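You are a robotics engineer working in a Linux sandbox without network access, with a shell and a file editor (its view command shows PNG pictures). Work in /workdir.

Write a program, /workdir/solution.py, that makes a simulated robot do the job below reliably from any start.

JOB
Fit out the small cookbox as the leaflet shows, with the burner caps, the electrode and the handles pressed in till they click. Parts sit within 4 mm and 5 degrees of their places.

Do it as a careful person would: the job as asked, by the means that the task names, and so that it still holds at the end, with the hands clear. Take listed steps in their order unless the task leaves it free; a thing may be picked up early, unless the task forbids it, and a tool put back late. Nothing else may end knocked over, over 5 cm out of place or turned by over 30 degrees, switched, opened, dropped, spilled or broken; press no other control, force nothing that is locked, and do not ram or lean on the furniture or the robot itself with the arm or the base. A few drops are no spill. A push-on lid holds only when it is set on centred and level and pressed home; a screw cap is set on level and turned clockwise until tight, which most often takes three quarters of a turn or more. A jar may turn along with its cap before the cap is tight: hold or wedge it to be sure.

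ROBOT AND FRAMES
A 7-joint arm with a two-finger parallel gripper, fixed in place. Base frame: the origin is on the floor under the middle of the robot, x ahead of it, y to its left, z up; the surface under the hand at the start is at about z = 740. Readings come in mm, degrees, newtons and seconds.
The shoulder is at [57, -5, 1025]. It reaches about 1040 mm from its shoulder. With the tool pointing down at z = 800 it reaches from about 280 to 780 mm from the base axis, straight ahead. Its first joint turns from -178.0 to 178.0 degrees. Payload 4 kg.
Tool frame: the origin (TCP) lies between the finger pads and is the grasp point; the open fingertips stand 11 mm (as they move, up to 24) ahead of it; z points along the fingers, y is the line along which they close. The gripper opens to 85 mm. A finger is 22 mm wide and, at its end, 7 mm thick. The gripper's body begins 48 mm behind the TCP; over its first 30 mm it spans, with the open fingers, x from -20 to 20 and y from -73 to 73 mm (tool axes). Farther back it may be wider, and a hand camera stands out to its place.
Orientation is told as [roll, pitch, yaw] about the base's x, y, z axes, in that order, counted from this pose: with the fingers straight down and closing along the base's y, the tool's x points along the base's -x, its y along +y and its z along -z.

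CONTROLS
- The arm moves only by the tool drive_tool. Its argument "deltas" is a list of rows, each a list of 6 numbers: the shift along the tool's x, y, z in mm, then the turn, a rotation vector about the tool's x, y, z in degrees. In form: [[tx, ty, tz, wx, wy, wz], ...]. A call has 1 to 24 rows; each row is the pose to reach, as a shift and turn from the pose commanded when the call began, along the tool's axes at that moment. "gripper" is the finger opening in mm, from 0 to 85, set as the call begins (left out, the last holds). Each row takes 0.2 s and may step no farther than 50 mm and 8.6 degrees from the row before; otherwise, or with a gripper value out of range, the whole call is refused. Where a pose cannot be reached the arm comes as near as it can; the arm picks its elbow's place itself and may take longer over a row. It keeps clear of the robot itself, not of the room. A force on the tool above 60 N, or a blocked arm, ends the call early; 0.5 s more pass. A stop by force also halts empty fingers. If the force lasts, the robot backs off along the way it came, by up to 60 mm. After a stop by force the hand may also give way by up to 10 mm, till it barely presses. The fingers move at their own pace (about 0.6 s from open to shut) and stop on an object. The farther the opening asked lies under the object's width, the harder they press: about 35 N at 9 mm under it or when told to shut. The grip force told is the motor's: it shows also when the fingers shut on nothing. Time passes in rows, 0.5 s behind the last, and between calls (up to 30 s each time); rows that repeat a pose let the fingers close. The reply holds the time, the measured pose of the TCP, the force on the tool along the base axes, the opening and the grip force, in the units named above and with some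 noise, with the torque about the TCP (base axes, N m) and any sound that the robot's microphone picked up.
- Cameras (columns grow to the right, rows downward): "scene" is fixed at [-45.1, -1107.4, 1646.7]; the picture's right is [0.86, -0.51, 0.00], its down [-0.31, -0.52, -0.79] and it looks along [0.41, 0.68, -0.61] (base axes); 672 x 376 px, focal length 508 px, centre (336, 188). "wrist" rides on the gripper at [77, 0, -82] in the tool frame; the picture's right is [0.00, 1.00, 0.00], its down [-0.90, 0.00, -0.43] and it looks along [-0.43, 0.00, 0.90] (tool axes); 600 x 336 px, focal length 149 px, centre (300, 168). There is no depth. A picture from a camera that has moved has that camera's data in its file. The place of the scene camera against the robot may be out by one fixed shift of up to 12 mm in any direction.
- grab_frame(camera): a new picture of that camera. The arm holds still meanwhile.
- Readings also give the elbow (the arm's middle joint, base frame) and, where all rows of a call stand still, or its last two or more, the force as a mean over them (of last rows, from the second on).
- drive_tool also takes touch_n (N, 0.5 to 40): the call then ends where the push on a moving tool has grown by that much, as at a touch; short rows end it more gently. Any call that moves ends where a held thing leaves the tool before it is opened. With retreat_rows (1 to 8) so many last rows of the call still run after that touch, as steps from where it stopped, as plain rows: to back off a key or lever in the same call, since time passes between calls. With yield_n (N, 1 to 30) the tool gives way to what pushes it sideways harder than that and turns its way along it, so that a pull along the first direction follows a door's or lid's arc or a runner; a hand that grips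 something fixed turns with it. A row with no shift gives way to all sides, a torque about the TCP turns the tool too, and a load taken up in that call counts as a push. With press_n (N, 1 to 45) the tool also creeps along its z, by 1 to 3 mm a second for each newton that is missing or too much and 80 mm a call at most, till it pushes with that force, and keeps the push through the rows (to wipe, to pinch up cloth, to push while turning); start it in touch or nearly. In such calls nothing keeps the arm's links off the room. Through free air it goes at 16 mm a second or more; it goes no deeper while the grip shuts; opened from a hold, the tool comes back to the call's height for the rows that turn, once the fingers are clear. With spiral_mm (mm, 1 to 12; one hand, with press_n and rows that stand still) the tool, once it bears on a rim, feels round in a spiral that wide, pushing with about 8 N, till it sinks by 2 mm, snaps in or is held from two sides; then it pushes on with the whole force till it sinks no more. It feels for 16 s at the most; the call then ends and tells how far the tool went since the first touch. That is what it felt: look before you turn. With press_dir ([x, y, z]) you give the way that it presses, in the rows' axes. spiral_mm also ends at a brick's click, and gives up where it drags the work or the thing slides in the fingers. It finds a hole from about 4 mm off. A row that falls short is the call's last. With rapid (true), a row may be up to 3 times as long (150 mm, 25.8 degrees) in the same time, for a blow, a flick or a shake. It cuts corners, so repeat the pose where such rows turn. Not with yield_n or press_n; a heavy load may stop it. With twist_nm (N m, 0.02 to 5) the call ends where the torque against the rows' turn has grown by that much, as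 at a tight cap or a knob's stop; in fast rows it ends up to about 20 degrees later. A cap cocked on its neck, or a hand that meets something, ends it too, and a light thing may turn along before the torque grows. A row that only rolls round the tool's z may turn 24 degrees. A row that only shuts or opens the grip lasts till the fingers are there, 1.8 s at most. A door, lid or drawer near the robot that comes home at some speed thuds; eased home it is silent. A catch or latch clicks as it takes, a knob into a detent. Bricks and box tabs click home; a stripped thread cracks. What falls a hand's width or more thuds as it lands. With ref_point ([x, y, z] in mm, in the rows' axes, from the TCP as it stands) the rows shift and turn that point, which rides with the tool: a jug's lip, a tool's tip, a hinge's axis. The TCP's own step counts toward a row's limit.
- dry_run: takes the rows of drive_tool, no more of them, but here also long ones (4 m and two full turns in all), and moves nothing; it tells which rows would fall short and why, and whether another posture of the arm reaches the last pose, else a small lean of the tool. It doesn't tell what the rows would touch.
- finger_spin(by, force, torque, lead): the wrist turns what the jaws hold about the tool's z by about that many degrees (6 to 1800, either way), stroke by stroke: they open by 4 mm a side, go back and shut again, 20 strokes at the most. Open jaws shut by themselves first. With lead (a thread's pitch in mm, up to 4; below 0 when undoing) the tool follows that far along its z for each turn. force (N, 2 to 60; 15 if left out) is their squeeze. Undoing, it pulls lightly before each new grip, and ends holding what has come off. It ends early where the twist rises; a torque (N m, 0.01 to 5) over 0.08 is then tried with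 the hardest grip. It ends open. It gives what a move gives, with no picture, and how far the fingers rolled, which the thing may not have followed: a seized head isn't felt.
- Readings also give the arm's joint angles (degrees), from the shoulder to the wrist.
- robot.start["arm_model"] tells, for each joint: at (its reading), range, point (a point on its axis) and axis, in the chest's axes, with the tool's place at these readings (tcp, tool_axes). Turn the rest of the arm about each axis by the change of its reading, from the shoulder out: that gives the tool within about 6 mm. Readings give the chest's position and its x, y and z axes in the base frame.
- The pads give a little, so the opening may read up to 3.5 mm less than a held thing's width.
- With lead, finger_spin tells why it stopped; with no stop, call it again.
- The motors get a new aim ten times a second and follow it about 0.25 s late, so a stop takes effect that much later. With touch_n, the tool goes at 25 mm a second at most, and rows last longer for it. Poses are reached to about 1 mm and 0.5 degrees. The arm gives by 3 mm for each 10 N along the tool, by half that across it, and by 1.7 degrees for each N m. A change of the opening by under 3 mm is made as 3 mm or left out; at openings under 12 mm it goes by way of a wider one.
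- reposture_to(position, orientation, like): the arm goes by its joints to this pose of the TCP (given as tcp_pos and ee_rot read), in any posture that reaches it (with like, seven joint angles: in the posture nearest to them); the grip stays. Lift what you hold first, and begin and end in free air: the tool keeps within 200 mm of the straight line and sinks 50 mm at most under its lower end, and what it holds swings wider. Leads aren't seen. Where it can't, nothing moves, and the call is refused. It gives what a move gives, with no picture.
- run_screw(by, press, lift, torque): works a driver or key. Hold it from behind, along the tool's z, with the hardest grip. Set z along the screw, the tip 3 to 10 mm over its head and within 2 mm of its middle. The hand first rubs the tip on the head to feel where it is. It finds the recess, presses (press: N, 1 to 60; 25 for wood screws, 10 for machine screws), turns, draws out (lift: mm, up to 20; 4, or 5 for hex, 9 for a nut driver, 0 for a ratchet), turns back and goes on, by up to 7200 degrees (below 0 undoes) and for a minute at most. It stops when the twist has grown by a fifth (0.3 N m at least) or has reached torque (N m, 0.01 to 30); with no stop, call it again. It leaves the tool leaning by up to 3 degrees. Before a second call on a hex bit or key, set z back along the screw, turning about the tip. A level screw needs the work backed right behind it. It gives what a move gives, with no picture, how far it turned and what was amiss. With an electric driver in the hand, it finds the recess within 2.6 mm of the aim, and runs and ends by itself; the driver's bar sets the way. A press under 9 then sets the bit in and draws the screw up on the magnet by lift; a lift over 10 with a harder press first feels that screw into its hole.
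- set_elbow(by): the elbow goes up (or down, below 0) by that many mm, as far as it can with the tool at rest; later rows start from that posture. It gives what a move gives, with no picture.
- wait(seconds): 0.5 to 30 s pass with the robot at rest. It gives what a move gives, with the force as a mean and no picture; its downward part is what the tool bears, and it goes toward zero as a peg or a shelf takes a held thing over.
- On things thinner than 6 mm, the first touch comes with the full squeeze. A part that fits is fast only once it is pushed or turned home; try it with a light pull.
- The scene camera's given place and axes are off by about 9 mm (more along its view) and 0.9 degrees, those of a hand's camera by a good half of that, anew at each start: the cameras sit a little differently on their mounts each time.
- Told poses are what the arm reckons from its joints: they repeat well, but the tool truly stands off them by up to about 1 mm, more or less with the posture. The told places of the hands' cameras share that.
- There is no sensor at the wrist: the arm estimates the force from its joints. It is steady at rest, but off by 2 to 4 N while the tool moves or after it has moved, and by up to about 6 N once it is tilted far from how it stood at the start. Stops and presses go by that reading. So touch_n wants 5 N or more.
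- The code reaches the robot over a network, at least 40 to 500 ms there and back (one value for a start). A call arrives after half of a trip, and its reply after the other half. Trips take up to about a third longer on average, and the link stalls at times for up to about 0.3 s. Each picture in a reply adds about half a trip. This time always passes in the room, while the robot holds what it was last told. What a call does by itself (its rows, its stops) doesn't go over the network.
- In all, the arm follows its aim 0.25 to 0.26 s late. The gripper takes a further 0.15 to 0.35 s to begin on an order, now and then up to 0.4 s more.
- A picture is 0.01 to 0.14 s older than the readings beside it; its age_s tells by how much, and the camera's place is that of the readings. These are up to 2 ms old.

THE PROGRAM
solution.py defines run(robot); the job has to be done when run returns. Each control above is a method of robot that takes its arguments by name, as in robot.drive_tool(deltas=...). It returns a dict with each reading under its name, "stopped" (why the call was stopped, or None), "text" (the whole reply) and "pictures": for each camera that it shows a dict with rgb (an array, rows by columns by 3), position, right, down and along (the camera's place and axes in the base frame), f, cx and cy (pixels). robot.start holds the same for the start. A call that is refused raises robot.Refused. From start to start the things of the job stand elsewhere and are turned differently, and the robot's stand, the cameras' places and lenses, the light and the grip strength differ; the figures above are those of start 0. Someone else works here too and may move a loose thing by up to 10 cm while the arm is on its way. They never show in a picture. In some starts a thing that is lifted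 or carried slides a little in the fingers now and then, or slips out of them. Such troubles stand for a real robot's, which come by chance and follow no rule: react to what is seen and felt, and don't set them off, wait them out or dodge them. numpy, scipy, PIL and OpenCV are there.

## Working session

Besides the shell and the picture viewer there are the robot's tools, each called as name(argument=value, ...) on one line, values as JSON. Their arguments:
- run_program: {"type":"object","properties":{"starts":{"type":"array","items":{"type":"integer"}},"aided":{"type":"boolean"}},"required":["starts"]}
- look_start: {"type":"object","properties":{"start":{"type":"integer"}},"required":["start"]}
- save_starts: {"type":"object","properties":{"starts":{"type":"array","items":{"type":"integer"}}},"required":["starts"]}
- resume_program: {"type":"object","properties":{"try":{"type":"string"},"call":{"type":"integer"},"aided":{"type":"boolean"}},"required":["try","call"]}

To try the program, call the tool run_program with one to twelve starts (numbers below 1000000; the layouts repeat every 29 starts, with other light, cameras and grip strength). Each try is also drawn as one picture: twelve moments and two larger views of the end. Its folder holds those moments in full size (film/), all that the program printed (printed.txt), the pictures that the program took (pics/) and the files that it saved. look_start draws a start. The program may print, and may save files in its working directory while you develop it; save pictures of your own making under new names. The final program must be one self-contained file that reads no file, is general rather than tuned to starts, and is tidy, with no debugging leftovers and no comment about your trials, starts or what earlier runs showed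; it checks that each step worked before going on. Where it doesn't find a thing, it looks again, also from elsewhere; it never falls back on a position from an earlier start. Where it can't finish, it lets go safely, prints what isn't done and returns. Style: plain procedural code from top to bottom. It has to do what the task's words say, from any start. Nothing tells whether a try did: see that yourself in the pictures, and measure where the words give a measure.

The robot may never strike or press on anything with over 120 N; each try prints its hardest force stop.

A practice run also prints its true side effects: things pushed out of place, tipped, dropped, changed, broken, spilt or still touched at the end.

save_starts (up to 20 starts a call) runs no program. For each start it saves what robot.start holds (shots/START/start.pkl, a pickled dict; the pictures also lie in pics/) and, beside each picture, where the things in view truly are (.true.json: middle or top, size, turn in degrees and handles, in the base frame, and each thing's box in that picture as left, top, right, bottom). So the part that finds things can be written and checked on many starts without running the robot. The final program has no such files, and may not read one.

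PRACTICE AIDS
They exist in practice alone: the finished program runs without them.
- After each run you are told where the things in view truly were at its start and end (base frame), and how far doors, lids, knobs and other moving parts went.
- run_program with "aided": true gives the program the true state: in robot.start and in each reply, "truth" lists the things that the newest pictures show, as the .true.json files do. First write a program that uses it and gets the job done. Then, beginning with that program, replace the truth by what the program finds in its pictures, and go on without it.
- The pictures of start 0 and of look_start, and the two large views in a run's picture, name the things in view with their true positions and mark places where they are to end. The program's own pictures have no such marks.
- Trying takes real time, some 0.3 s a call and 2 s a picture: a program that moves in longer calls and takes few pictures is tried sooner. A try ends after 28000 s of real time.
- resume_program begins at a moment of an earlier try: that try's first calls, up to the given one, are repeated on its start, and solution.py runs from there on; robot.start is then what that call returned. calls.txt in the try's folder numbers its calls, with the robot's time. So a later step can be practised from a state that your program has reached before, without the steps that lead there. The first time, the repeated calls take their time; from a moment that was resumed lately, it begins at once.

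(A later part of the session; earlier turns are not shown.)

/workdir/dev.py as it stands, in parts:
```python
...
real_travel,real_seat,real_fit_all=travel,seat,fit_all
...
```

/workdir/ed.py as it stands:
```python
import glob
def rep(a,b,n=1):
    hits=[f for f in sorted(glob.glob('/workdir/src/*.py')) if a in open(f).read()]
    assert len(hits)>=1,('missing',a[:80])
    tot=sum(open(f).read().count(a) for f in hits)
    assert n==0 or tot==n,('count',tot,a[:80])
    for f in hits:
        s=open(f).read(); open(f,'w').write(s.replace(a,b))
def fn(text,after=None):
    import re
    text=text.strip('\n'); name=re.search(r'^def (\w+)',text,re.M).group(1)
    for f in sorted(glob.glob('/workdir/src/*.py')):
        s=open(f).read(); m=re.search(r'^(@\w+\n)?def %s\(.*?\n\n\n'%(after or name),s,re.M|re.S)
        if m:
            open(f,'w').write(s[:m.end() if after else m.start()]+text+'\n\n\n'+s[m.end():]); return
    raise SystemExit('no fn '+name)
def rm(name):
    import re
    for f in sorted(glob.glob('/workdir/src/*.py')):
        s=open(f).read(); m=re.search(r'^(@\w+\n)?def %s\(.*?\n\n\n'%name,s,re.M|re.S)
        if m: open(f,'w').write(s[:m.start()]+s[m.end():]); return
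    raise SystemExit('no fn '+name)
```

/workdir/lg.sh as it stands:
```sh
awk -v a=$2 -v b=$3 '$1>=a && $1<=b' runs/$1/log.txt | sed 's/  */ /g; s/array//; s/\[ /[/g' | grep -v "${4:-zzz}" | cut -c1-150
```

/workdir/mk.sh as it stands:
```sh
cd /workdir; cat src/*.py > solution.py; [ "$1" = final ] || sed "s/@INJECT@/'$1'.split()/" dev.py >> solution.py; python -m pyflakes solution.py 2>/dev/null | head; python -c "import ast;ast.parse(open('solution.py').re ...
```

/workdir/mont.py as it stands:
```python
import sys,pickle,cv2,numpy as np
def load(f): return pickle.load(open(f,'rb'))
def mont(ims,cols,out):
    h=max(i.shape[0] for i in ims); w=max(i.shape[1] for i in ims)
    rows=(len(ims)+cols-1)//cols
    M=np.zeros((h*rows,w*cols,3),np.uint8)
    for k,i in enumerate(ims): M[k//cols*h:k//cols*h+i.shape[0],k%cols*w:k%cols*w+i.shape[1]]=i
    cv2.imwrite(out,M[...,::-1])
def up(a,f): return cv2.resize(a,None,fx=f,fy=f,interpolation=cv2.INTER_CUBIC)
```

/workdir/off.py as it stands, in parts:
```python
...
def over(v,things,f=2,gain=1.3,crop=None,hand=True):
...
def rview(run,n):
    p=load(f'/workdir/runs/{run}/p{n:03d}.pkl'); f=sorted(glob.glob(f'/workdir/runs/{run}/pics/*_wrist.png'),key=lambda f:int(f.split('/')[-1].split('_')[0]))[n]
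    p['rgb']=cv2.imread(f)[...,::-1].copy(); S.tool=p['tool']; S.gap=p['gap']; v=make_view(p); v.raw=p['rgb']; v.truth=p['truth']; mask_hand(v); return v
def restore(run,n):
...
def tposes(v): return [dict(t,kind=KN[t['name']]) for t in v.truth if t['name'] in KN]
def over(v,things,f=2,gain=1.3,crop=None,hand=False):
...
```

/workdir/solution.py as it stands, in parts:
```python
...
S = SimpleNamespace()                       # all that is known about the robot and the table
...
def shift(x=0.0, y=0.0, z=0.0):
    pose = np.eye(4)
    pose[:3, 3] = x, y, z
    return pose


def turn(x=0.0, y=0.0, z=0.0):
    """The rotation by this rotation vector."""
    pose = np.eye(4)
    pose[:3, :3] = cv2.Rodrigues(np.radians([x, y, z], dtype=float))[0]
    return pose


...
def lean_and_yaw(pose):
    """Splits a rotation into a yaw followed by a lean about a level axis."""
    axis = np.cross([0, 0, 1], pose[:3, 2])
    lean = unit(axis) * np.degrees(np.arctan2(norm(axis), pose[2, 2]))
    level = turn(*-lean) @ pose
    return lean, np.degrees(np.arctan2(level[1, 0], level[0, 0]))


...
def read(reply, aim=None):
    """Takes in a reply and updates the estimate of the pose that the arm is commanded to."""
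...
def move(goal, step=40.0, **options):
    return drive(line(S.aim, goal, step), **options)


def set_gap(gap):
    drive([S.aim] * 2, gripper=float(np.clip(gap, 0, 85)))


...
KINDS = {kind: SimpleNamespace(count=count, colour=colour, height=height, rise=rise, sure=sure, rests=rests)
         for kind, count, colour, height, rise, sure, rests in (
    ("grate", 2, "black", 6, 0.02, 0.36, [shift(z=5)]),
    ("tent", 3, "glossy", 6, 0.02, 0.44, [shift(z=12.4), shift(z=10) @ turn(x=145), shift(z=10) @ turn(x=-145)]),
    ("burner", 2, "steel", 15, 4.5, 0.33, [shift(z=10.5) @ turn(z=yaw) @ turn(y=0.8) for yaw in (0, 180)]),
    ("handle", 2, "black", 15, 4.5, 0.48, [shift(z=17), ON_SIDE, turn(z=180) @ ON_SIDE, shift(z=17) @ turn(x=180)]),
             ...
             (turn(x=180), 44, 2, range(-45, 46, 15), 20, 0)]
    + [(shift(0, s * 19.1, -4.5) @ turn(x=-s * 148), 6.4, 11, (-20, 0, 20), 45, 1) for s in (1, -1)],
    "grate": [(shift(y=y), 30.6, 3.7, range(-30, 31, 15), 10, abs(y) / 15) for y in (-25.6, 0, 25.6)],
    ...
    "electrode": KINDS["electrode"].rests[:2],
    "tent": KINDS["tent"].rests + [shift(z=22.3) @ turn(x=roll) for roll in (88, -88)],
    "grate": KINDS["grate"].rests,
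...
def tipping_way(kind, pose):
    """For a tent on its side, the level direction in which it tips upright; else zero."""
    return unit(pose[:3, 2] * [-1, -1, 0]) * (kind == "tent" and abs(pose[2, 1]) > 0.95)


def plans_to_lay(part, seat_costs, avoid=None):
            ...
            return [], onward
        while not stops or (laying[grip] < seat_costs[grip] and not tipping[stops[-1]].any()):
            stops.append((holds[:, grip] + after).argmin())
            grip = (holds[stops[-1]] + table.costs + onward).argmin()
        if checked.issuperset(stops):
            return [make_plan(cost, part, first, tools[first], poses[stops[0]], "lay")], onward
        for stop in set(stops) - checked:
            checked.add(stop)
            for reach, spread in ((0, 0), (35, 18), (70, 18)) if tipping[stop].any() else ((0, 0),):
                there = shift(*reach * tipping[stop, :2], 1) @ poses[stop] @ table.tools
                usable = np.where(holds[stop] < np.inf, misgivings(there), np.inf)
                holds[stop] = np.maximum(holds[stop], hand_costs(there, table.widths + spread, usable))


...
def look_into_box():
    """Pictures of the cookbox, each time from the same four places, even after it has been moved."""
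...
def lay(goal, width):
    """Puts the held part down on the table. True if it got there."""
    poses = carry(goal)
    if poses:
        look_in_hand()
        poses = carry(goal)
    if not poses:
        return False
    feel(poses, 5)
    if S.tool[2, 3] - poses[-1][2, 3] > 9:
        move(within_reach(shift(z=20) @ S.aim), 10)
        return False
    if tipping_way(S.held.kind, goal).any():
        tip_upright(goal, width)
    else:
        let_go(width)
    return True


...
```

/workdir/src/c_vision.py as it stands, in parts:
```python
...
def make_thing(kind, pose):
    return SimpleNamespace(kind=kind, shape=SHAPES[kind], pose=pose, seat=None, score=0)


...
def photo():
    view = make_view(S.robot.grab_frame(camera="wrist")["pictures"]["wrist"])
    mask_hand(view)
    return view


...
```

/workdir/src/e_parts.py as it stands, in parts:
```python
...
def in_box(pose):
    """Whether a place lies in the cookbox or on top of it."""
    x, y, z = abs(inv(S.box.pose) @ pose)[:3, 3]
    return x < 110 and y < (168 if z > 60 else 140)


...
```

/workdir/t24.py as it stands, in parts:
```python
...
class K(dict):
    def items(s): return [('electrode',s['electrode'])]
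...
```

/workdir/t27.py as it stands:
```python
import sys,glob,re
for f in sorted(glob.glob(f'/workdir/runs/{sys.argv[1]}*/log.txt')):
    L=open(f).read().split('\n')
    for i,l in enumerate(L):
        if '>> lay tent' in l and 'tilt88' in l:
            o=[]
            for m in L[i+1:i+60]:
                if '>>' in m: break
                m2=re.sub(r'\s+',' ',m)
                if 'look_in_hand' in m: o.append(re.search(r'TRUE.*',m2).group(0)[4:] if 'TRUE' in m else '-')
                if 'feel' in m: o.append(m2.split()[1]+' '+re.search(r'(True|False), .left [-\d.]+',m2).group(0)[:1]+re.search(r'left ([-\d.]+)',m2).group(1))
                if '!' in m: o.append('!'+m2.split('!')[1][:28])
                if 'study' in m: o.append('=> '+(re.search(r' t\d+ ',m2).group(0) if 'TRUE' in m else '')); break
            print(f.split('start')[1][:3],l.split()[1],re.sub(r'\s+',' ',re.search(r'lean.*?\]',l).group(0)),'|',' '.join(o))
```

resume_program(try="026_start111", call=180, aided=true)

```text
start 111: the program ran to its end; ended at 404 s after 17 calls; force stops 0; side effects: cb box is still touched; picture: runs/032_start111/film.png
truly, at the start (base frame, mm): short burner middle [163.0, 401.0, 759.0], turned -135.0 degrees; small grate middle [689.0, -86.0, 745.0], turned 42.0 degrees; short burner middle [201.0, 440.0, 759.0], turned -135.0 degrees; small grate middle [814.0, 153.0, 745.0], turned 32.0 degrees; short heat tent middle [278.0, 472.0, 752.0], turned -149.0 degrees; short heat tent middle [335.0, 536.0, 752.0], turned 43.0 degrees; short heat tent middle [394.0, 672.0, 752.0], turned -140.0 degrees; crossover tube middle [358.0, 299.0, 747.0], turned -43.0 degrees; burner cap middle [235.0, 321.0, 749.0], turned -122.0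 degrees; burner cap middle [579.0, 17.0, 749.0], turned -23.0 degrees; carry handle middle [450.0, 188.0, 757.0], turned 20.0 degrees; carry handle middle [450.0, 110.0, 763.0], turned 45.0 degrees; spark electrode middle [277.0, 342.0, 760.0], turned 11.0 degrees; small cookbox middle [550.0, 325.0, 786.0], turned -45.0 degrees
truly, at the end (base frame, mm): short burner middle [163.0, 401.0, 759.0], turned -135.0 degrees; small grate middle [689.0, -86.0, 745.0], turned 42.0 degrees; short burner middle [200.0, 441.0, 759.0], turned -134.0 degrees; small grate middle [814.0, 153.0, 745.0], turned 32.0 degrees; short heat tent middle [250.0, 484.0, 750.0], turned -114.0 degrees; short heat tent middle [550.0, 325.0, 806.0], turned -45.0 degrees; short heat tent middle [279.0, 601.0, 750.0], turned -13.0 degrees; crossover tube middle [358.0, 299.0, 747.0], turned -43.0 degrees; burner cap middle [235.0, 321.0, 749.0], turned -122.0 degrees; burner cap middle [579.0, 17.0, 749.0], turned -23.0 degrees; carry handle middle [450.0, 188.0, 757.0], turned 20.0 degrees; carry handle middle [450.0, 110.0, 763.0], turned 45.0 degrees; spark electrode middle [277.0, 342.0, 760.0], turned 11.0 degrees; small cookbox middle [550.0, 325.0, 786.0], turned -45.0 degrees; burners carton middle [475.0, 872.0, 800.0], turned -46.0 degrees
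start gap 5.9 tip -0.4 37.4 tent 3.6 22.0 tilt 92 [2.8, 0.5, 0.3]
swept gap 5.9 tip 1.4 37.4 tent 5.8 22.0 tilt 92 [0.9, 0.4, 5.3]
gap gap 12.9 tip 1.5 37.4 tent -6.7 10.0 tilt 146 [2.7, 0.2, 0.7]
swept gap 12.9 tip 22.4 31.2 tent -6.7 10.0 tilt 146 [2.3, 0.5, -0.4]
gap gap 18.1 tip 22.6 31.4 tent -6.7 10.0 tilt 146 [2.2, 0.5, -0.4]
swept gap 18.1 tip 43.0 28.8 tent -6.7 10.0 tilt 146 [1.3, -1.0, 1.0]
gap gap 30.7 tip 43.1 29.1 tent -6.7 10.0 tilt 146 [1.3, -0.9, 0.9]
swept gap 30.7 tip 72.0 29.6 tent -6.7 10.0 tilt 146 [-1.4, 2.2, 1.3]
gap gap 30.7 tip 73.6 30.1 tent -6.7 10.0 tilt 146 [-0.4, 1.7, 2.0]
```

```bash
cd /workdir && cat > u3.py <<'E'
import numpy as np
def seg(a,b): return np.linspace(a,b,300)
P=np.r_[seg((0,12.3),(21.8,-2.8)),seg((0,10.5),(20.3,-3.6)),seg((21.8,-2.8),(21.8,-12.1)),seg((20.3,-3.6),(20.3,-12.1))]-(19.1,-4.5)
for d in (9,11,14,17,19,21):
    o=[]
    for r in np.arange(125,170,.5):
        a=np.radians(r); up=np.array([np.sin(a),np.cos(a)]); y=np.array([np.cos(a),-np.sin(a)])
        q=P[P@up>-d]@y; o.append((np.ptp(q).round(1),r,((q.max()+q.min())/2).round(1)))
    print(d,min(o))
E
python u3.py
```

```text
9 (np.float64(5.9), np.float64(150.0), np.float64(-0.2))
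11 (np.float64(6.3), np.float64(147.0), np.float64(-0.0))
14 (np.float64(6.7), np.float64(143.5), np.float64(0.2))
17 (np.float64(6.9), np.float64(142.0), np.float64(0.3))
19 (np.float64(7.1), np.float64(140.0), np.float64(0.4))
21 (np.float64(7.2), np.float64(139.0), np.float64(0.5))
```

```bash
cd /workdir && cat > e_tip2.py <<'E'
from ed import *
fn('''
def tip_upright(pose):
    """Draws the held tent from its side past its balance with loose fingers, then draws them out from under it."""
    part, S.held, way = S.held, None, tipping_way("tent", pose)[:2]
    for gap, reach, rise in (13, 16, -4), (24, 60, 0):
        set_gap(gap)
        move(shift(*reach * way, rise) @ S.aim, 4, touch_n=14)
    part.pose = shift(*pose[:2, 3] + 38 * way, S.frame[2, 3]) @ turn(z=lean_and_yaw(pose)[1]) @ KINDS["tent"].rests[0]
    S.things.append(part)
''')
rep('tip_upright(goal, width)','tip_upright(goal)')
rep('turn(x=-s * 148), 6.4, 11, (-20, 0, 20), 45, 1)','turn(x=-s * 144), 7, 17, (-20, 0, 20), 45, 1)')
rep('[shift(z=22.3) @ turn(x=roll) for roll in (88, -88)]','[shift(z=21.3) @ turn(x=roll) for roll in (100, -100)]')
rep('((0, 0), (35, 18), (70, 18))','((0, 0), (38, 10), (76, 10))')
E
python e_tip2.py
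cat > rs.py <<'E'
# usage: rs.py RUN pic kinds...   builds a solution.py that goes on from the state saved with that picture
import sys,pickle,base64,zlib,numpy as np,subprocess
run,n=sys.argv[1],int(sys.argv[2]); subprocess.run(['bash','mk.sh',''])
st=pickle.load(open(f'runs/{run}/p{n:03d}.pkl','rb'))['state']; z=np.load(f'runs/{run}/table.npz'); st.update(top=z['top'],tall=z['tall'])
def plain(x):
    if isinstance(x,np.ndarray): return ('A',x.tolist(),str(x.dtype))
    if isinstance(x,np.generic): return x.item()
    if isinstance(x,(list,tuple)): return [plain(y) for y in x]
    if isinstance(x,dict): return {k:plain(v) for k,v in x.items()}
    return x
open('solution.py','a').write('''
def real_run(robot):
    import base64,zlib
    def un(x):
        if isinstance(x,tuple): return np.array(x[1],x[2])
        if isinstance(x,list): return [un(y) for y in x]
        if isinstance(x,dict): return {k:un(v) for k,v in x.items()}
        return x
    st=un(pickle.loads(zlib.decompress(base64.b64decode(%r))))
    S.robot, S.heard, S.held, S.random = robot, "", None, np.random.default_rng(0)
    S.shoulder = np.array([60, 0, 1025.0]); read(robot.start)
    for k in('mount','table_colour','camera','frame','in_hand','top','tall'): setattr(S,k,st[k])
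    S.box=make_thing('box',st['box']); S.good_fit=0.45; S.box_seen=S.box.pose; S.things=[]; S.mistaken=[]; S.failed=[]
    S.mount_certainty=np.eye(6)*100
    for k,po,se,sc in st['things']: t=make_thing(k,po); t.seat=se; t.score=sc; S.things.append(t)
    S.inland=2*(cv2.distanceTransform(S.top,cv2.DIST_L2,5)-cv2.distanceTransform(1-S.top,cv2.DIST_L2,5))
    S.blank=photo(); S.box_views=look_into_box(); S.blank=S.box_views[-1]
    for kind in %r: real_fit_all(kind)
'''%(base64.b64encode(zlib.compress(pickle.dumps(plain(st)))),sys.argv[3:]))
E
python rs.py 026_start111 68 tent; cat src/c_vision.py | sed -n 1,186p
```

```text
2037 solution.py
# ---------------------------------------------------------------- pictures

def make_thing(kind, pose):
    return SimpleNamespace(kind=kind, shape=SHAPES[kind], pose=pose, seat=None, score=0)


def without(things, left_out):
    return [thing for thing in things if not any(thing is other for other in left_out)]


def best_of(things):
    return max(things, key=lambda thing: thing.score)


def make_view(picture):
    told = shift(*picture["position"])
    told[:3, :3] = Rotation.from_matrix(np.c_[picture["right"], picture["down"], picture["along"]]).as_matrix()
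    return SimpleNamespace(told=told, tool=S.tool, gap=S.gap, focal=picture["f"], clear=None,
                           middle=np.array([picture["cx"], picture["cy"]]) - 0.5,
                           rgb=cv2.GaussianBlur(picture["rgb"].astype(np.float32), (0, 0), 0.6))


def photo():
    view = make_view(S.robot.grab_frame(camera="wrist")["pictures"]["wrist"])
    mask_hand(view)
    return view


def project(view, points):
    """Pixel places of points; those behind the camera land far outside the picture."""
    seen = apply(inv(view.told @ S.mount), points)
    depth = seen[..., 2:]
    return np.where(depth > 5, view.focal * seen[..., :2] / np.maximum(depth, 5) + view.middle, -999)


def sample(image, pixels, method=cv2.INTER_LINEAR):
    """Values of an image at pixel places."""
    count = pixels.size // 2
    values = cv2.remap(image, np.resize(pixels.astype(np.float32), (count // 256 + 1, 256, 2)), None, method)
    return values.reshape(-1, *image.shape[2:])[:count].reshape(pixels.shape[:-1] + image.shape[2:])


def paint(image, pixels, value, margin=0):
    """Fills the convex hull of some pixel places, widened by a margin."""
    outline = cv2.convexHull(pixels.round().astype(np.int32))
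    cv2.fillConvexPoly(image, outline, value)
    cv2.polylines(image, [outline], True, value, max(1, 2 * margin))


def mask_hand(view):
    """Notes which pixels of a view the gripper leaves clear."""
    view.clear = np.zeros(view.rgb.shape[:2], np.uint8)
    view.clear[3:-3, 3:-3] = 1
    for solid in hand_shape(round(view.gap)).solids[:-2]:
        pixels = project(view, apply(view.tool, np.maximum(solid, [-99, -99, -72])))
        paint(view.clear, pixels[pixels[:, 1] > 0], 0, 2)


def in_sight(view, points, others):
    """Which points lie in the picture and are hidden neither by the gripper nor by other things."""
    seen = sample(view.clear, project(view, points), cv2.INTER_NEAREST) > 0
    for other in others:
        local = apply(inv(other.pose), points[seen])
        ways = unit((inv(other.pose) @ view.told @ S.mount)[:3, 3] - local)
        near = np.flatnonzero(norm(np.cross(local, ways), axis=1) < other.shape.radius)
        free = np.ones(len(local), bool)
        for planes in other.shape.planes:
            enter, leave = crossing(planes, local[near], ways[near])
            hit = np.maximum(enter, 0.3) < leave
            free[near[hit]], near = False, near[~hit]
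        seen[seen] = free
    return seen


# ---------------------------------------------------------------- fitting shapes to edges

def shown_edges(thing, view, others, outline):
    """Indices of the edge samples that a view shows; with outline, only those against the background."""
    shape = thing.shape
    ways = unit((inv(thing.pose) @ view.told @ S.mount)[:3, 3] - shape.points)
    left, right = (ways * shape.left).sum(1) > 0, (ways * shape.right).sum(1) > 0
    index = np.flatnonzero((left != right) | (left & right & shape.sharp & (not outline)))
    for planes in shape.planes if outline else ():
        enter, leave = crossing(planes, shape.points[index], ways[index])
        index = index[enter > leave]
    return index[in_sight(view, apply(thing.pose, shape.points[index]), [thing, *others])]


def match_edges(thing, view, index, reach):
    """Looks across each edge sample for the picture's edge, up to reach pixels away.

    Gives the points, the pixels by which they move per mm, the offsets found and their weights.
    """
    points = apply(thing.pose, thing.shape.points[index])
    pixels = project(view, points)
    rates = project(view, points[:, None] + 0.01 * np.eye(3)) * 100 - 100 * pixels[:, None]
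    along = np.einsum("ni,nij->nj", thing.shape.along[index] @ thing.pose[:3, :3].T, rates)
    length, along = norm(along, axis=1), unit(along)
    across = along[:, ::-1] * [1, -1]
    steps = np.arange(-reach - 1, reach + 1.01, 0.5)
    lines = pixels[:, None] + steps[:, None] * across[:, None]
    strips = [sample(view.rgb, lines + side * along[:, None], cv2.INTER_CUBIC) / S.table_colour @ CONTRAST
              for side in (-0.7, 0.7)]
    profile = (strips[0] + strips[1]) / 2
    slope = norm(profile[:, 2:] - profile[:, :-2], axis=2)
    before, here, after = slope[:, :-2], slope[:, 1:-1], slope[:, 2:]
    askew = norm(strips[0] - strips[1], axis=2)[:, 2:-2]
    light = np.maximum(profile[:, 2:-2, 0], 0) + 0.15
    strength = (here > before) * (here >= after) * (here - 0.5 * askew) / light
    best = np.arange(len(index)), (strength * light ** 0.6 * np.exp(-1.1 * (steps[2:-2] / reach) ** 2)).argmax(1)
    fine = 0.25 * (before - after)[best] / np.minimum((before - 2 * here + after)[best], -1e-6)
    return SimpleNamespace(points=points, rates=np.einsum("nij,nj->ni", rates, across),
                           length=np.minimum(length, 4) / 2,
                           offsets=steps[2:-2][best[1]] + np.clip(fine, -0.25, 0.25),
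                           weights=np.clip((strength[best] - 0.025) / 0.12, 0, 1))


def fit(thing, views, spread, reaches=(3, 2, 1.5), others=(), axes=np.eye(4), trust=0):
    """Moves a thing till its edges match the views, and returns the share of them that is borne out.

    spread tells how far it may be off, as shifts along and turns about the given axes.
    With trust, the camera mount is corrected too, and the views count that much toward it.
    """
    prior = np.diag(1 / np.square([*spread, *[1e-4] * 6]))
    if trust:
        prior[6:, 6:] = S.mount_certainty / trust
    moved = np.zeros(12)
    for reach in reaches:
        rows, matches = [], []
        for view in views:
            index = shown_edges(thing, view, others, reach > 3)
            if len(index):
                match, lens = match_edges(thing, view, index, reach), view.told @ S.mount
                swings = [np.radians(np.cross(match.points - pose[:3, 3], match.rates)) for pose in (thing.pose, lens)]
                rows.append(np.c_[match.rates @ axes[:3, :3], swings[0] @ axes[:3, :3],
                                  -match.rates @ lens[:3, :3], -swings[1] @ lens[:3, :3]])
                matches.append((match.offsets, match.weights, match.length))
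        if not rows:
            return 0.0
        rows, (offsets, weights, length) = np.concatenate(rows), np.concatenate(matches, axis=1)
        step = np.zeros(12)
        for scale in reach * np.array([1, 0.6, 0.4, 0.3, 0.25, 0.25, 0.25]):
            weighted = rows.T * weights * length / (1 + ((offsets - rows @ step) / scale) ** 2)
            step = np.linalg.solve(weighted @ rows + prior, weighted @ offsets - prior @ moved)
        moved += step
        thing.pose = nudged(thing.pose, (step[:6].reshape(2, 3) @ axes[:3, :3].T).ravel())
        S.mount = S.mount @ nudged(np.eye(4), step[6:] * bool(trust))
    if trust:
        S.mount_certainty = trust * inv(inv(weighted @ rows + prior)[6:, 6:])
    return np.average(weights * np.exp(-((offsets - rows @ step) / 0.9) ** 2), weights=length)


def edge_merit(thing, views, poses, others=(), outline=True, reach=1.5):
    """For poses near a thing's own, how much contrast the views show across its edges, up to reach pixels away."""
    merit = np.zeros(len(poses))
    for view in views:
        index = shown_edges(thing, view, others, outline)
        stride = len(index) // (150 if outline else 400) + 1
        if len(index):
            points, along = thing.shape.points[index[::stride]], thing.shape.along[index[::stride]]
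            pixels = project(view, apply(poses, points))
            across = unit(project(view, apply(poses, points + along)) - pixels)[..., ::-1] * [reach, -reach]
            left, right = (sample(view.rgb, pixels + side) / S.table_colour @ CONTRAST for side in (across, -across))
            contrast = norm(left - right, axis=2) / (left[..., 0] + right[..., 0] + 0.3)
            merit += (np.tanh(4 * contrast) * sample(view.clear, pixels, cv2.INTER_NEAREST)).sum(1)
    return merit


def scan(thing, views, poses, others=(), outline=True):
    """Puts a thing at whichever of these nearby poses lays its edges best on those of the views."""
    merit = edge_merit(thing, views, poses, others, outline)
    thing.pose = poses[merit.argmax()] if merit.any() else thing.pose


def breed(thing, poses, merit, spreads, count):
    """Moves a thing to a pose of high merit, by scattering the best poses so far by each spread in turn."""
    levers = norm(thing.shape.corners[:, [[1, 2], [0, 2], [0, 1]]], axis=2).max(0)
    for spread in spreads:
        steps = np.tile(np.eye(4), (count, 1, 1))
        steps[:, :3, :3] = Rotation.from_rotvec(S.random.normal(0, spread, (count, 3)) / (levers + 8)).as_matrix()
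        steps[:, :3, 3] = S.random.normal(0, spread, (count, 3)) * S.random.choice([0.2, 0.6, 1.5], (count, 3))
        poses = np.r_[poses, np.resize(poses, steps.shape) @ steps]
        poses = poses[np.argsort(-merit(poses))[:count // 20]]
        thing.pose = poses[0]
```

resume_program(try="026_start111", call=167, aided=true)

```text
start 111: the program ran to its end; ended at 614 s after 144 calls; force stops 0; side effects: none; picture: runs/033_start111/film.png
truly, at the start (base frame, mm): short burner middle [163.0, 401.0, 759.0], turned -135.0 degrees; small grate middle [689.0, -86.0, 745.0], turned 42.0 degrees; short burner middle [201.0, 440.0, 759.0], turned -135.0 degrees; small grate middle [814.0, 153.0, 745.0], turned 32.0 degrees; short heat tent middle [278.0, 472.0, 752.0], turned -149.0 degrees; short heat tent middle [335.0, 536.0, 752.0], turned 43.0 degrees; short heat tent middle [394.0, 672.0, 752.0], turned -140.0 degrees; crossover tube middle [358.0, 299.0, 747.0], turned -43.0 degrees; burner cap middle [235.0, 321.0, 749.0], turned -122.0 degrees; burner cap middle [579.0, 17.0, 749.0], turned -23.0 degrees; carry handle middle [450.0, 188.0, 757.0], turned 20.0 degrees; carry handle middle [450.0, 110.0, 763.0], turned 45.0 degrees; spark electrode middle [277.0, 342.0, 760.0], turned 11.0 degrees; small cookbox middle [550.0, 325.0, 786.0], turned -45.0 degrees
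truly, at the end (base frame, mm): short burner middle [163.0, 401.0, 759.0], turned -135.0 degrees; small grate middle [689.0, -86.0, 745.0], turned 42.0 degrees; short burner middle [200.0, 441.0, 759.0], turned -133.0 degrees; small grate middle [814.0, 153.0, 745.0], turned 32.0 degrees; short heat tent middle [600.0, 275.0, 806.0], turned 135.0 degrees; short heat tent middle [550.0, 325.0, 806.0], turned -45.0 degrees; short heat tent middle [499.0, 376.0, 806.0], turned 135.0 degrees; crossover tube middle [358.0, 299.0, 747.0], turned -43.0 degrees; burner cap middle [235.0, 321.0, 749.0], turned -122.0 degrees; burner cap middle [579.0, 17.0, 749.0], turned -23.0 degrees; carry handle middle [450.0, 188.0, 757.0], turned 20.0 degrees; carry handle middle [450.0, 110.0, 763.0], turned 45.0 degrees; spark electrode middle [277.0, 342.0, 760.0], turned 11.0 degrees; small cookbox middle [550.0, 325.0, 786.0], turned -45.0 degrees; cookbox leaflet middle [842.0, 448.0, 873.0], turned -52.0 degrees
```

```bash
cd /workdir; sed -i "s/tilt88/tilt100/" t27.py; python t27.py 033; python story.py 033; bash lg.sh 033_start111 0 700 | grep -A1 'lay True\|>> lay' | cut -c1-170;  bash lg.sh 030_start110 330 480 | cut -c1-150 | tail -32
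```

```text
111 c15 lean 10,45 grip [ -3.5 -24.4 -11.8] | [ 1.2 -0.2 0.2] y-0.1 t145  [ 0. -0.6 0.3] y-1.9 t100  c28 T0.0 =>  t146 
111 c44 lean 3,44 grip [ 0. -23.5 -10.5] | [ 0.4 0.1 -0. ] y-0.1 t146  [-0.1 0.2 0.3] y-1.2 t100  c57 T0.4 =>  t0 
111 c97 lean 1,44 grip [ 0. 23.5 -10.5] | [ 0.6 -0.5 0.3] y0.2 t145  [ 0.4 -0. 0.6] y0.1 t99  c110 T-0.0 =>  t0 
== 033_start111 L24 614 c144 p46  END cpu 46
  0 ten LAY100 LAY100 SEAT
  520 ten LAY100 SEAT
 386 c15 p8 >> lay tent cost 16.6 lean 10,45 grip [-3.5 -24.4 -11.8] to [4. 376. 21.3] yaw30 tilt100
 394 c18 p9 reach_for (([-0.8, -0.5, -0. ]), 's0.63', 'TRUE[-0.5 0.2 -0.4] y0.5 t146') 
--
 418 c32 p11 lay True 
 426 c38 p14 update_things +tent [-98.5 325.2 10. ] yaw111 tilt145 s1.06 TRUE[-0.4 -0.2 0.1] y-0.1 t146; +tent [3. 381.7 10. ] yaw31 tilt145 s0.99 TRU
--
 440 c44 p17 >> lay tent cost 15.6 lean 3,44 grip [0. -23.5 -10.5] to [62. 378. 21.3] yaw0 tilt100
 451 c47 p18 reach_for (([-0.5, -0.9, -0. ]), 's0.59', 'TRUE[-0.6 -0.5 -1. ] y0.0 t146') 
--
 476 c61 p20 lay True 
 486 c67 p23 study tent [62.3 343.2 12.5] yaw-0 tilt0 s1.55 TRUE[-0. 0.1 -0.4] y0.2 t0 views 3 
--
 530 c97 p33 >> lay tent cost 16.3 lean 1,44 grip [0. 23.5 -10.5] to [4. 376. 21.3] yaw-180 tilt100
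 539 c100 p34 reach_for (([-0.3, 0.1, -0. ]), 's0.60', 'TRUE[-0. -0.1 -0.3] y0.1 t146') 
--
 565 c114 p36 lay True 
 574 c120 p39 update_things +tent [3.4 343.3 12.4] yaw-0 tilt0 s1.49 TRUE[0.2 -0.6 -0.3] y-0.6 t0; -tent [5s]
 364 c146 p54 reach_for (([-0.3, 0.5, -0. ]), 's0.16', 'TRUE[-1. -1.1 -3.1] y1.1 t141') 
 368 c147 p54 feel (True, 'left -3.1', '') 
 378 c152 p54 slide True 
 418 c159 p57 update_things -burner 
 418 c159 p57 hunt burner [82.1 223. 10.4] yaw-161 tilt35 s1.11 TRUE[0.7 -0.9 0.4] y1.4 t146 [11s]
 418 c159 p57 study burner [82. 222.9 11. ] yaw-161 tilt143 s1.01 TRUE[0.7 -0.8 -0.2] y1.1 t146 views 3 
 418 c159 p57 >> lay burner cost 21.9 lean 8,1 grip [-25. 8.5 -14.7] to [106. 222. 10.5] yaw120 tilt150
 454 c162 p58 reach_for (([-0.3, 0.2, -0. ]), 's0.42', 'TRUE[0.7 -0.8 -0.2] y1.1 t146') 
 458 c165 p59 look_in_hand [-0.3 -0. -0.1 -0. 0. -0. ] s0.42 TRUE[0.3 -0.3 -0.2] y0.9 t146 
 460 c166 p59 pick (True, 17.6) 
 464 c169 p60 look_in_hand [-0.2 -0. 0.5 -0. 0.1 -0. ] s0.43 TRUE[0.9 -0.7 0.5] y0.1 t153 
 469 c172 p60 feel (True, 'left 1.3', ([106.1, 222.2, 11.6])) 
 472 c174 p60 lay True 
```

```bash
cd /workdir && cat u1.py; bash lg.sh 030_start110 472 760 | cut -c1-170 | head -40;  bash lg.sh 030_start121 100 420 | cut -c1-170 | head -50
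```

```text
from off import *
restore('025_start121',70)
ims=[]
for n in map(int,sys.argv[2:]):
    v=fview(sys.argv[1],n); a=np.uint8(255*(v.raw/255)**0.7)[:,100:500].copy(); cv2.putText(a,str(n),(5,20),0,.6,(0,255,0),2); ims.append(a[:260])
mont(ims,4,'v/a.png')
 472 c174 p60 lay True 
 509 c181 p63 update_things -burner 
 509 c181 p63 hunt burner [105.7 222.3 13. ] yaw120 tilt36 s1.00 TRUE[-1. -1.3 -2.2] y0.5 t142 [13s]
 509 c181 p63 study burner [106.2 222.5 13.5] yaw121 tilt145 s0.92 TRUE[-1.4 -1.4 -2.7] y-0.3 t142 views 3 
 509 c181 p63 >> lay burner cost 17.5 lean 38,58 grip [0.6 6.5 -17.9] to [-188. 498. 82.5] yaw96 tilt90
 548 c185 p64 reach_for (([0.1, 0.2, -0. ]), 's0.40', 'TRUE[-1.4 -1.4 -2.7] y-0.3 t142') 
 552 c188 p65 look_in_hand [-0.6 -0.1 -0.4 -0. -0.1 0. ] s0.17 TRUE[2.1 -1.1 -2.6] y-1.4 t152 
 554 c189 p65 pick (True, 18.0) 
 564 c193 p66 look_in_hand [-1.1 0.1 -0.6 -0. -0.3 0.1] s0.54 TRUE[3.7 -0.7 -1.3] y17.6 t85 
 569 c196 p66 feel (True, 'left 2.9', ([-187.5, 498. , 85.3])) 
 573 c198 p66 lay True 
 603 c204 p69 update_things -burner 
 603 c204 p69 hunt burner [-159.4 575.7 79.3] yaw11 tilt34 s0.08 TRUE[-17.4 -78.2 3.5] y-32.8 t90 [14s]
 603 c204 p69 study burner [-163.8 575.1 80.9] yaw-169 tilt98 s0.08 TRUE[-13. -77.6 1.9] y-32.9 t90 views 3 
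 639 c210 p72 update_things -burner 
 639 c210 p72 study electrode [-262.8 248.2 20. ] yaw106 tilt0 s2.18 TRUE[0.6 0.5 0.8] t0 views 3 
 639 c210 p72 next_move NONE burner 
 651 c218 p76 check_box True [-0.1 -0.1 -0. ] s0.51 TRUE[0.2 -0.6] y-0.1 t0 
 651 c218 p76 hunt burner [-9.8 164.3 0.8] yaw1 tilt15 s0.00 TRUE[8.1 -237.1 38. ] y-1.0 t0 [14s]
 693 c238 p86 survey 10 
 693 c238 p86 update_things +burner [162.3 600.9 9.1] yaw180 tilt1 s0.66 TRUE[-339. -103.4 73.7] y-21.8 t90 
 693 c238 p86 search burner missing True [19s]
 693 c238 p86 next_move NONE burner 
 710 c244 p89 update_things -burner 
 710 c244 p89 hunt burner [59.3 589.1 68.1] yaw-16 tilt98 s0.12 TRUE[-236.1 -91.5 14.7] y-6.0 t90 [14s]
 710 c244 p89 study burner [47.9 588.8 69. ] yaw-16 tilt85 s0.21 TRUE[-224.6 -91.3 13.8] y-6.2 t90 views 3 
 739 c252 p93 check_box True [-0.1 0.1 0. ] s0.50 TRUE[0.3 -0.7] y-0.1 t0 
 739 c252 p93 hunt burner [22.1 167.6 8. ] yaw166 tilt126 s0.00 TRUE[-23.8 -240.4 30.8] y14.1 t0 [14s]
 124 c52 p26 study burner [-166. 326.9 17.2] yaw-90 tilt5 s1.20 TRUE[-0.7 0.8 1.1] y0.1 t1 views 3 
 139 c58 p29 study burner [-219.7 326.9 18. ] yaw-90 tilt0 s1.31 TRUE[-1. 0.8 0.3] y0.3 t1 views 3 
 139 c58 p29 >> seat burner cost 1.6 lean 0,0 grip [-10. 0. 16.9] to [-2.3 72.1 37.8] yaw0 tilt0
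 148 c61 p30 reach_for (([0.3, 0.5, -0. ]), 's0.44', 'TRUE[-1. 0.8 0.3] y0.3 t1') 
 153 c64 p31 look_in_hand [-0.3 -0.1 0.1 -0. 0.2 -0. ] s0.27 TRUE[0.3 -0.4 0.2] y0.2 t2 
 156 c66 p31 pick (True, 18.0) 
 170 c69 p31 INJECT burner [-157.3 306.9 102. ] yaw-127 tilt66
 195 c81 p34 update_things +burner [-165.3 327.3 19.3] yaw-91 tilt1 s1.07 TRUE[-1.4 0.5 -1. ] y1.3 t1; +burner [-11.6 599. 9. ] yaw-1 tilt1 s0.37 TRUE
 195 c81 p34 study burner [-165.2 327.2 19.4] yaw-91 tilt9 s0.99 TRUE[-1.5 0.6 -1.1] y1.1 t1 views 3 
 227 c101 p44 survey 10 
 227 c101 p44 update_things +burner [-165.3 327.6 18.5] yaw-91 tilt1 s1.25 TRUE[-1.4 0.2 -0.2] y0.6 t1; -burner; -burner [5s]
 244 c109 p48 check_box True [-0. 0. -0.] s0.50 TRUE[-0.3 -0.2] y0.0 t0 
 244 c109 p48 hunt burner [-0.1 0.1 0.1] yaw0 tilt0 s0.00 TRUE[-118.5 259.7 21.3] y-24.0 t14 [12s]
 244 c109 p48 search burner missing True [26s]
 270 c115 p51 update_things +burner [-165.3 327.2 20. ] yaw-91 tilt1 s1.17 TRUE[-1.3 0.6 -1.7] y1.0 t1; -burner 
 270 c115 p51 study burner [-166.4 327.4 16.7] yaw-90 tilt2 s1.29 TRUE[-0.2 0.4 1.6] y0.1 t1 views 3 
 270 c115 p51 >> seat burner cost 1.9 lean 2,0 grip [-10. 0. 16.9] to [-2.3 72.1 37.9] yaw0 tilt0
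 285 c119 p52 reach_for (([0.6, 0.3, 0. ]), 's0.38', 'TRUE[-0.2 0.4 1.6] y0.1 t1') 
 290 c122 p53 look_in_hand [-0.1 0. -0.2 -0. -0.2 -0. ] s0.37 TRUE[0. -0.2 1.1] y-0.1 t1 
 292 c123 p53 pick (True, 17.6) 
 298 c126 p54 look_in_hand [0.2 0.1 -1.4 -0. -1. 0.1] s0.62 TRUE[-0.5 -0.4 -0.5] y0.4 t1 
 298 c126 p54 check_box True [-0.2 -0.1 -0. ] s0.45 TRUE[-0.2 -0.1] y0.1 t0 
 306 c129 p54 feel (True, 'left 0.5', ([-2. , 72. , 38.2])) 
 320 c139 p58 check_box True [0.4 -0. 0. ] s0.49 TRUE[-0.6 -0.1] y0.0 t0 
 320 c139 p58 note_if_seated True [-2. 71. 37.4] yaw1 tilt0 
 320 c139 p58 confirm True burner s1.17 TRUE[-1.4 -0.1 -0.5] y0.0 t0 
 320 c139 p58 seat True 
 320 c139 p58 next_move NONE burner 
 332 c147 p62 check_box True [-0. 0.1 0. ] s0.49 TRUE[-0.5 -0.3] y0.0 t0 
 332 c147 p62 hunt burner [0.1 0.1 0.1] yaw0 tilt0 s0.00 TRUE[-3.6 71.7 37.3] y0.0 t0 [11s]
 374 c167 p72 survey 10 
 374 c167 p72 update_things +burner [225.9 287.7 13.6] yaw-94 tilt1 s0.35 TRUE[-229.4 -215.9 23.8] y4.3 t0 
 374 c167 p72 search burner missing True [16s]
 397 c173 p75 update_things +burner [237.7 590.7 14.3] yaw-2 tilt1 s0.39 TRUE[-356.3 -330.9 7. ] y-21.5 t14; -burner 
 397 c173 p75 hunt burner [222. 192. 85.6] yaw-98 tilt4 s0.93 TRUE[-225.5 -120.1 -48.3] y8.0 t0 [13s]
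 397 c173 p75 study burner [221.9 191.4 85.7] yaw78 tilt68 s0.56 TRUE[-225.4 -119.6 -48.3] y11.9 t0 views 3 
 397 c173 p75 next_move NONE burner 
```

```bash
cd /workdir && cat > u4.py <<'E'
from off import *
# crops around the true place of loose parts: RUN kind pics...
ims=[]
for a in sys.argv[1:]:
    run,kind,pics=a.split(':')
    for n in map(int,pics.split(',')):
        restore(run,n); v=rview(run,n)
        T=[t for t in tposes(v) if t['kind']==kind and not in_box(shift(*t['centre']))]
        if not T: continue
        t=max(T,key=lambda t:t['tilt']); im=over(v,[],3,1.3,(np.array(t['centre']),400,330)).copy(); cv2.putText(im,'%s %d'%(run[-3:],n),(5,20),0,.6,(0,255,0),2); ims.append(im)
mont(ims,4,'v/a.png')
E
python u4.py 030_start110:burner:67,68,84,85 030_start121:burner:32,33,71,72; grep -n "survey\|>> lay bur" runs/030_start113/log.txt | head -12 | cut -c1-120;  grep -n "survey" runs/030_start110/log.txt | cut -c1-60; bash lg.sh 030_start111 1519 1800 | cut -c1-150 | head -40
```

```text
4:  95 c47 p23  survey 10 
24: 292 c117 p49   survey 10 
47: 476 c190 p80   survey 10 
52: 537 c218 p94   survey 10 
59: 550 c224 p97  >> lay burner cost 24.0 lean 24,14 grip [-28.5   6.3 -17.3] to [-126.   512.    10.5] yaw-180 tilt150
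73: 688 c273 p117   survey 10 
83: 778 c307 p134   survey 10 
88: 839 c335 p148   survey 10 
94: 853 c341 p151  >> lay burner cost 17.5 lean 33,58 grip [  0.6  12.2 -14.6] to [-224.   450.    82.5] yaw54 tilt90
127:1120 c450 p183   survey 10 
141:1244 c503 p205   survey 10 
147:1304 c531 p219   survey 10 
4:  74 c46 p23  survey 10 
72: 693 c238 p86   survey 10 
81: 779 c272 p103   survey 10 
90: 872 c306 p120   survey 10 
106: 998 c352 p143   survey 10 
125:1173 c404 p169   survey 10 
196:1544 c604 p237   survey 10 
235:1756 c709 p277   survey 10 
1519 c776 p246 check_box True [0. -0.1 0.1] s0.49 TRUE[-0.1 -0.2] y-0.1 t0 
1519 c776 p246 confirm True handle s1.00 TRUE[0.4 0.1 -0.1] y-0.1 t0 
1519 c776 p246 seat True 
1536 c782 p249 update_things -handle 
1546 c788 p252 study handle [-144.3 -43.8 10.1] yaw66 tilt90 s1.58 TRUE[-0.1 -0.4 -0.2] y-25.9 t90 views 3 
1546 c788 p252 >> lay handle cost 25.1 lean 58,32 grip [-26. 13.7 -0. ] to [-52. 260. 45.] yaw5 tilt90
1557 c791 p253 reach_for (([0.5, 0.3, -0. ]), 's0.61', 'TRUE[-0.1 -0.4 -0.2] y-25.9 t90') 
1563 c794 p254 look_in_hand [0.6 0.1 1.2 -0. -0.1 0. ] s0.39 TRUE[-0.5 -0.2 -0.2] y11.1 t90 
1565 c795 p254 pick (True, 34.0) 
1565 c796 p254 ! stopped in row 6: the held thing left the tool F [1.4, -3.3, -1.0] gap 20.0 ([488.3, 167.8, 898.9], [0.2, 57.9, -69.0], [-17.8, 50.8,
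1567 c796 p254 travel ('FAILED', '[-45.1 272.2 90.3] yaw60 tilt148', '[-154.9 -67.8 158.8] yaw66 tilt122') 
1567 c796 p254 lay False 
1579 c806 p258 check_box True [0.2 0.2 -0. ] s0.52 TRUE[-0.4 -0.2] y-0.0 t0 
1579 c806 p258 hunt handle [-125.7 -61. 8.9] yaw90 tilt91 s0.31 TRUE[-22.9 -24.1 1.1] y7.9 t90 [11s]
1597 c812 p261 update_things +handle [-136.8 -80. 9.3] yaw-67 tilt90 s0.81 TRUE[-11.7 -5.1 0.6] y-15.1 t90; -handle 
1597 c812 p261 search handle missing False [14s]
1609 c818 p264 study handle [-148.6 -85.2 10.1] yaw115 tilt90 s1.41 TRUE[-0. 0.1 -0.2] y-17.3 t90 views 3 
1609 c818 p264 >> slide handle cost 30.2 lean 10,10 grip [0. 34.3 -5.7] to [-148.6 -165.2 10.1] yaw115 tilt90
1618 c821 p265 reach_for (([0.5, 0.2, -0. ]), 's0.74', 'TRUE[-0. 0.1 -0.2] y-17.3 t90') 
1622 c822 p265 feel (True, 'left -1.7', '') 
1629 c826 p265 slide True 
1637 c832 p268 study handle [-148.4 -162.9 10.1] yaw115 tilt90 s1.40 TRUE[-0.2 -0. -0.2] y-0.0 t90 views 3 
1637 c832 p268 >> lay handle cost 24.9 lean 32,58 grip [-20. 17.7 0. ] to [-52. 380. 45.] yaw5 tilt90
1646 c835 p269 reach_for (([-0. , -0.2, -0. ]), 's0.61', 'TRUE[-0.2 -0. -0.2] y-0.0 t90') 
1651 c838 p270 look_in_hand [1.3 -0. -0.4 -0. -0. -0. ] s0.41 TRUE[-0.8 0.5 -1.1] y-2.0 t90 
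1653 c839 p270 pick (True, 34.0) 
1662 c843 p271 look_in_hand [2.7 -0. -1.3 -0. 5.2 -0. ] s0.52 TRUE[-0.2 2.5 -5.5] y-1.0 t90 
1668 c847 p271 feel (True, 'left 5.7', ([-51.6, 380.2, 50.6])) 
1671 c849 p271 lay True 
1680 c855 p274 study handle [-52.3 380.4 45. ] yaw179 tilt90 s1.60 TRUE[1.1 -0.2 -0.1] y1.8 t90 views 3 
1680 c855 p274 >> lay handle cost 14.4 lean 32,58 grip [-46.8 0. 28.9] to [-52. 260. 17.] yaw-60 tilt0
1689 c859 p275 reach_for (([0. , 0.3, -0. ]), 's0.91', 'TRUE[1.1 -0.2 -0.1] y1.8 t90') 
1694 c862 p276 look_in_hand [0.1 -0. 0.2 0. -0.1 -0. ] s0.94 TRUE[-0. 0.2 -0.1] y-12.0 t90 
1695 c863 p276 pick (True, 20.0) 
1695 c864 p276 ! stopped in row 5: the held thing left the tool F [0.1, -1.5, -0.6] gap 5.9 ([231.3, 531.3, 851.2], [11.5, -30.2, 11.7], [102.8, 38.1,
1697 c864 p276 travel ('FAILED', '[-75.5 300.6 63.9] yaw-60 tilt122', '[-79.7 370.9 111.1] yaw147 tilt148') 
1697 c864 p276 lay False 
1708 c872 p279 update_things +handle [-275.4 254.3 26.4] yaw90 tilt180 s1.59 TRUE[226.3 125.2 18.5] y-4.1 t90; -handle 
1708 c872 p279 search handle missing False 
1719 c878 p282 update_things -handle 
```

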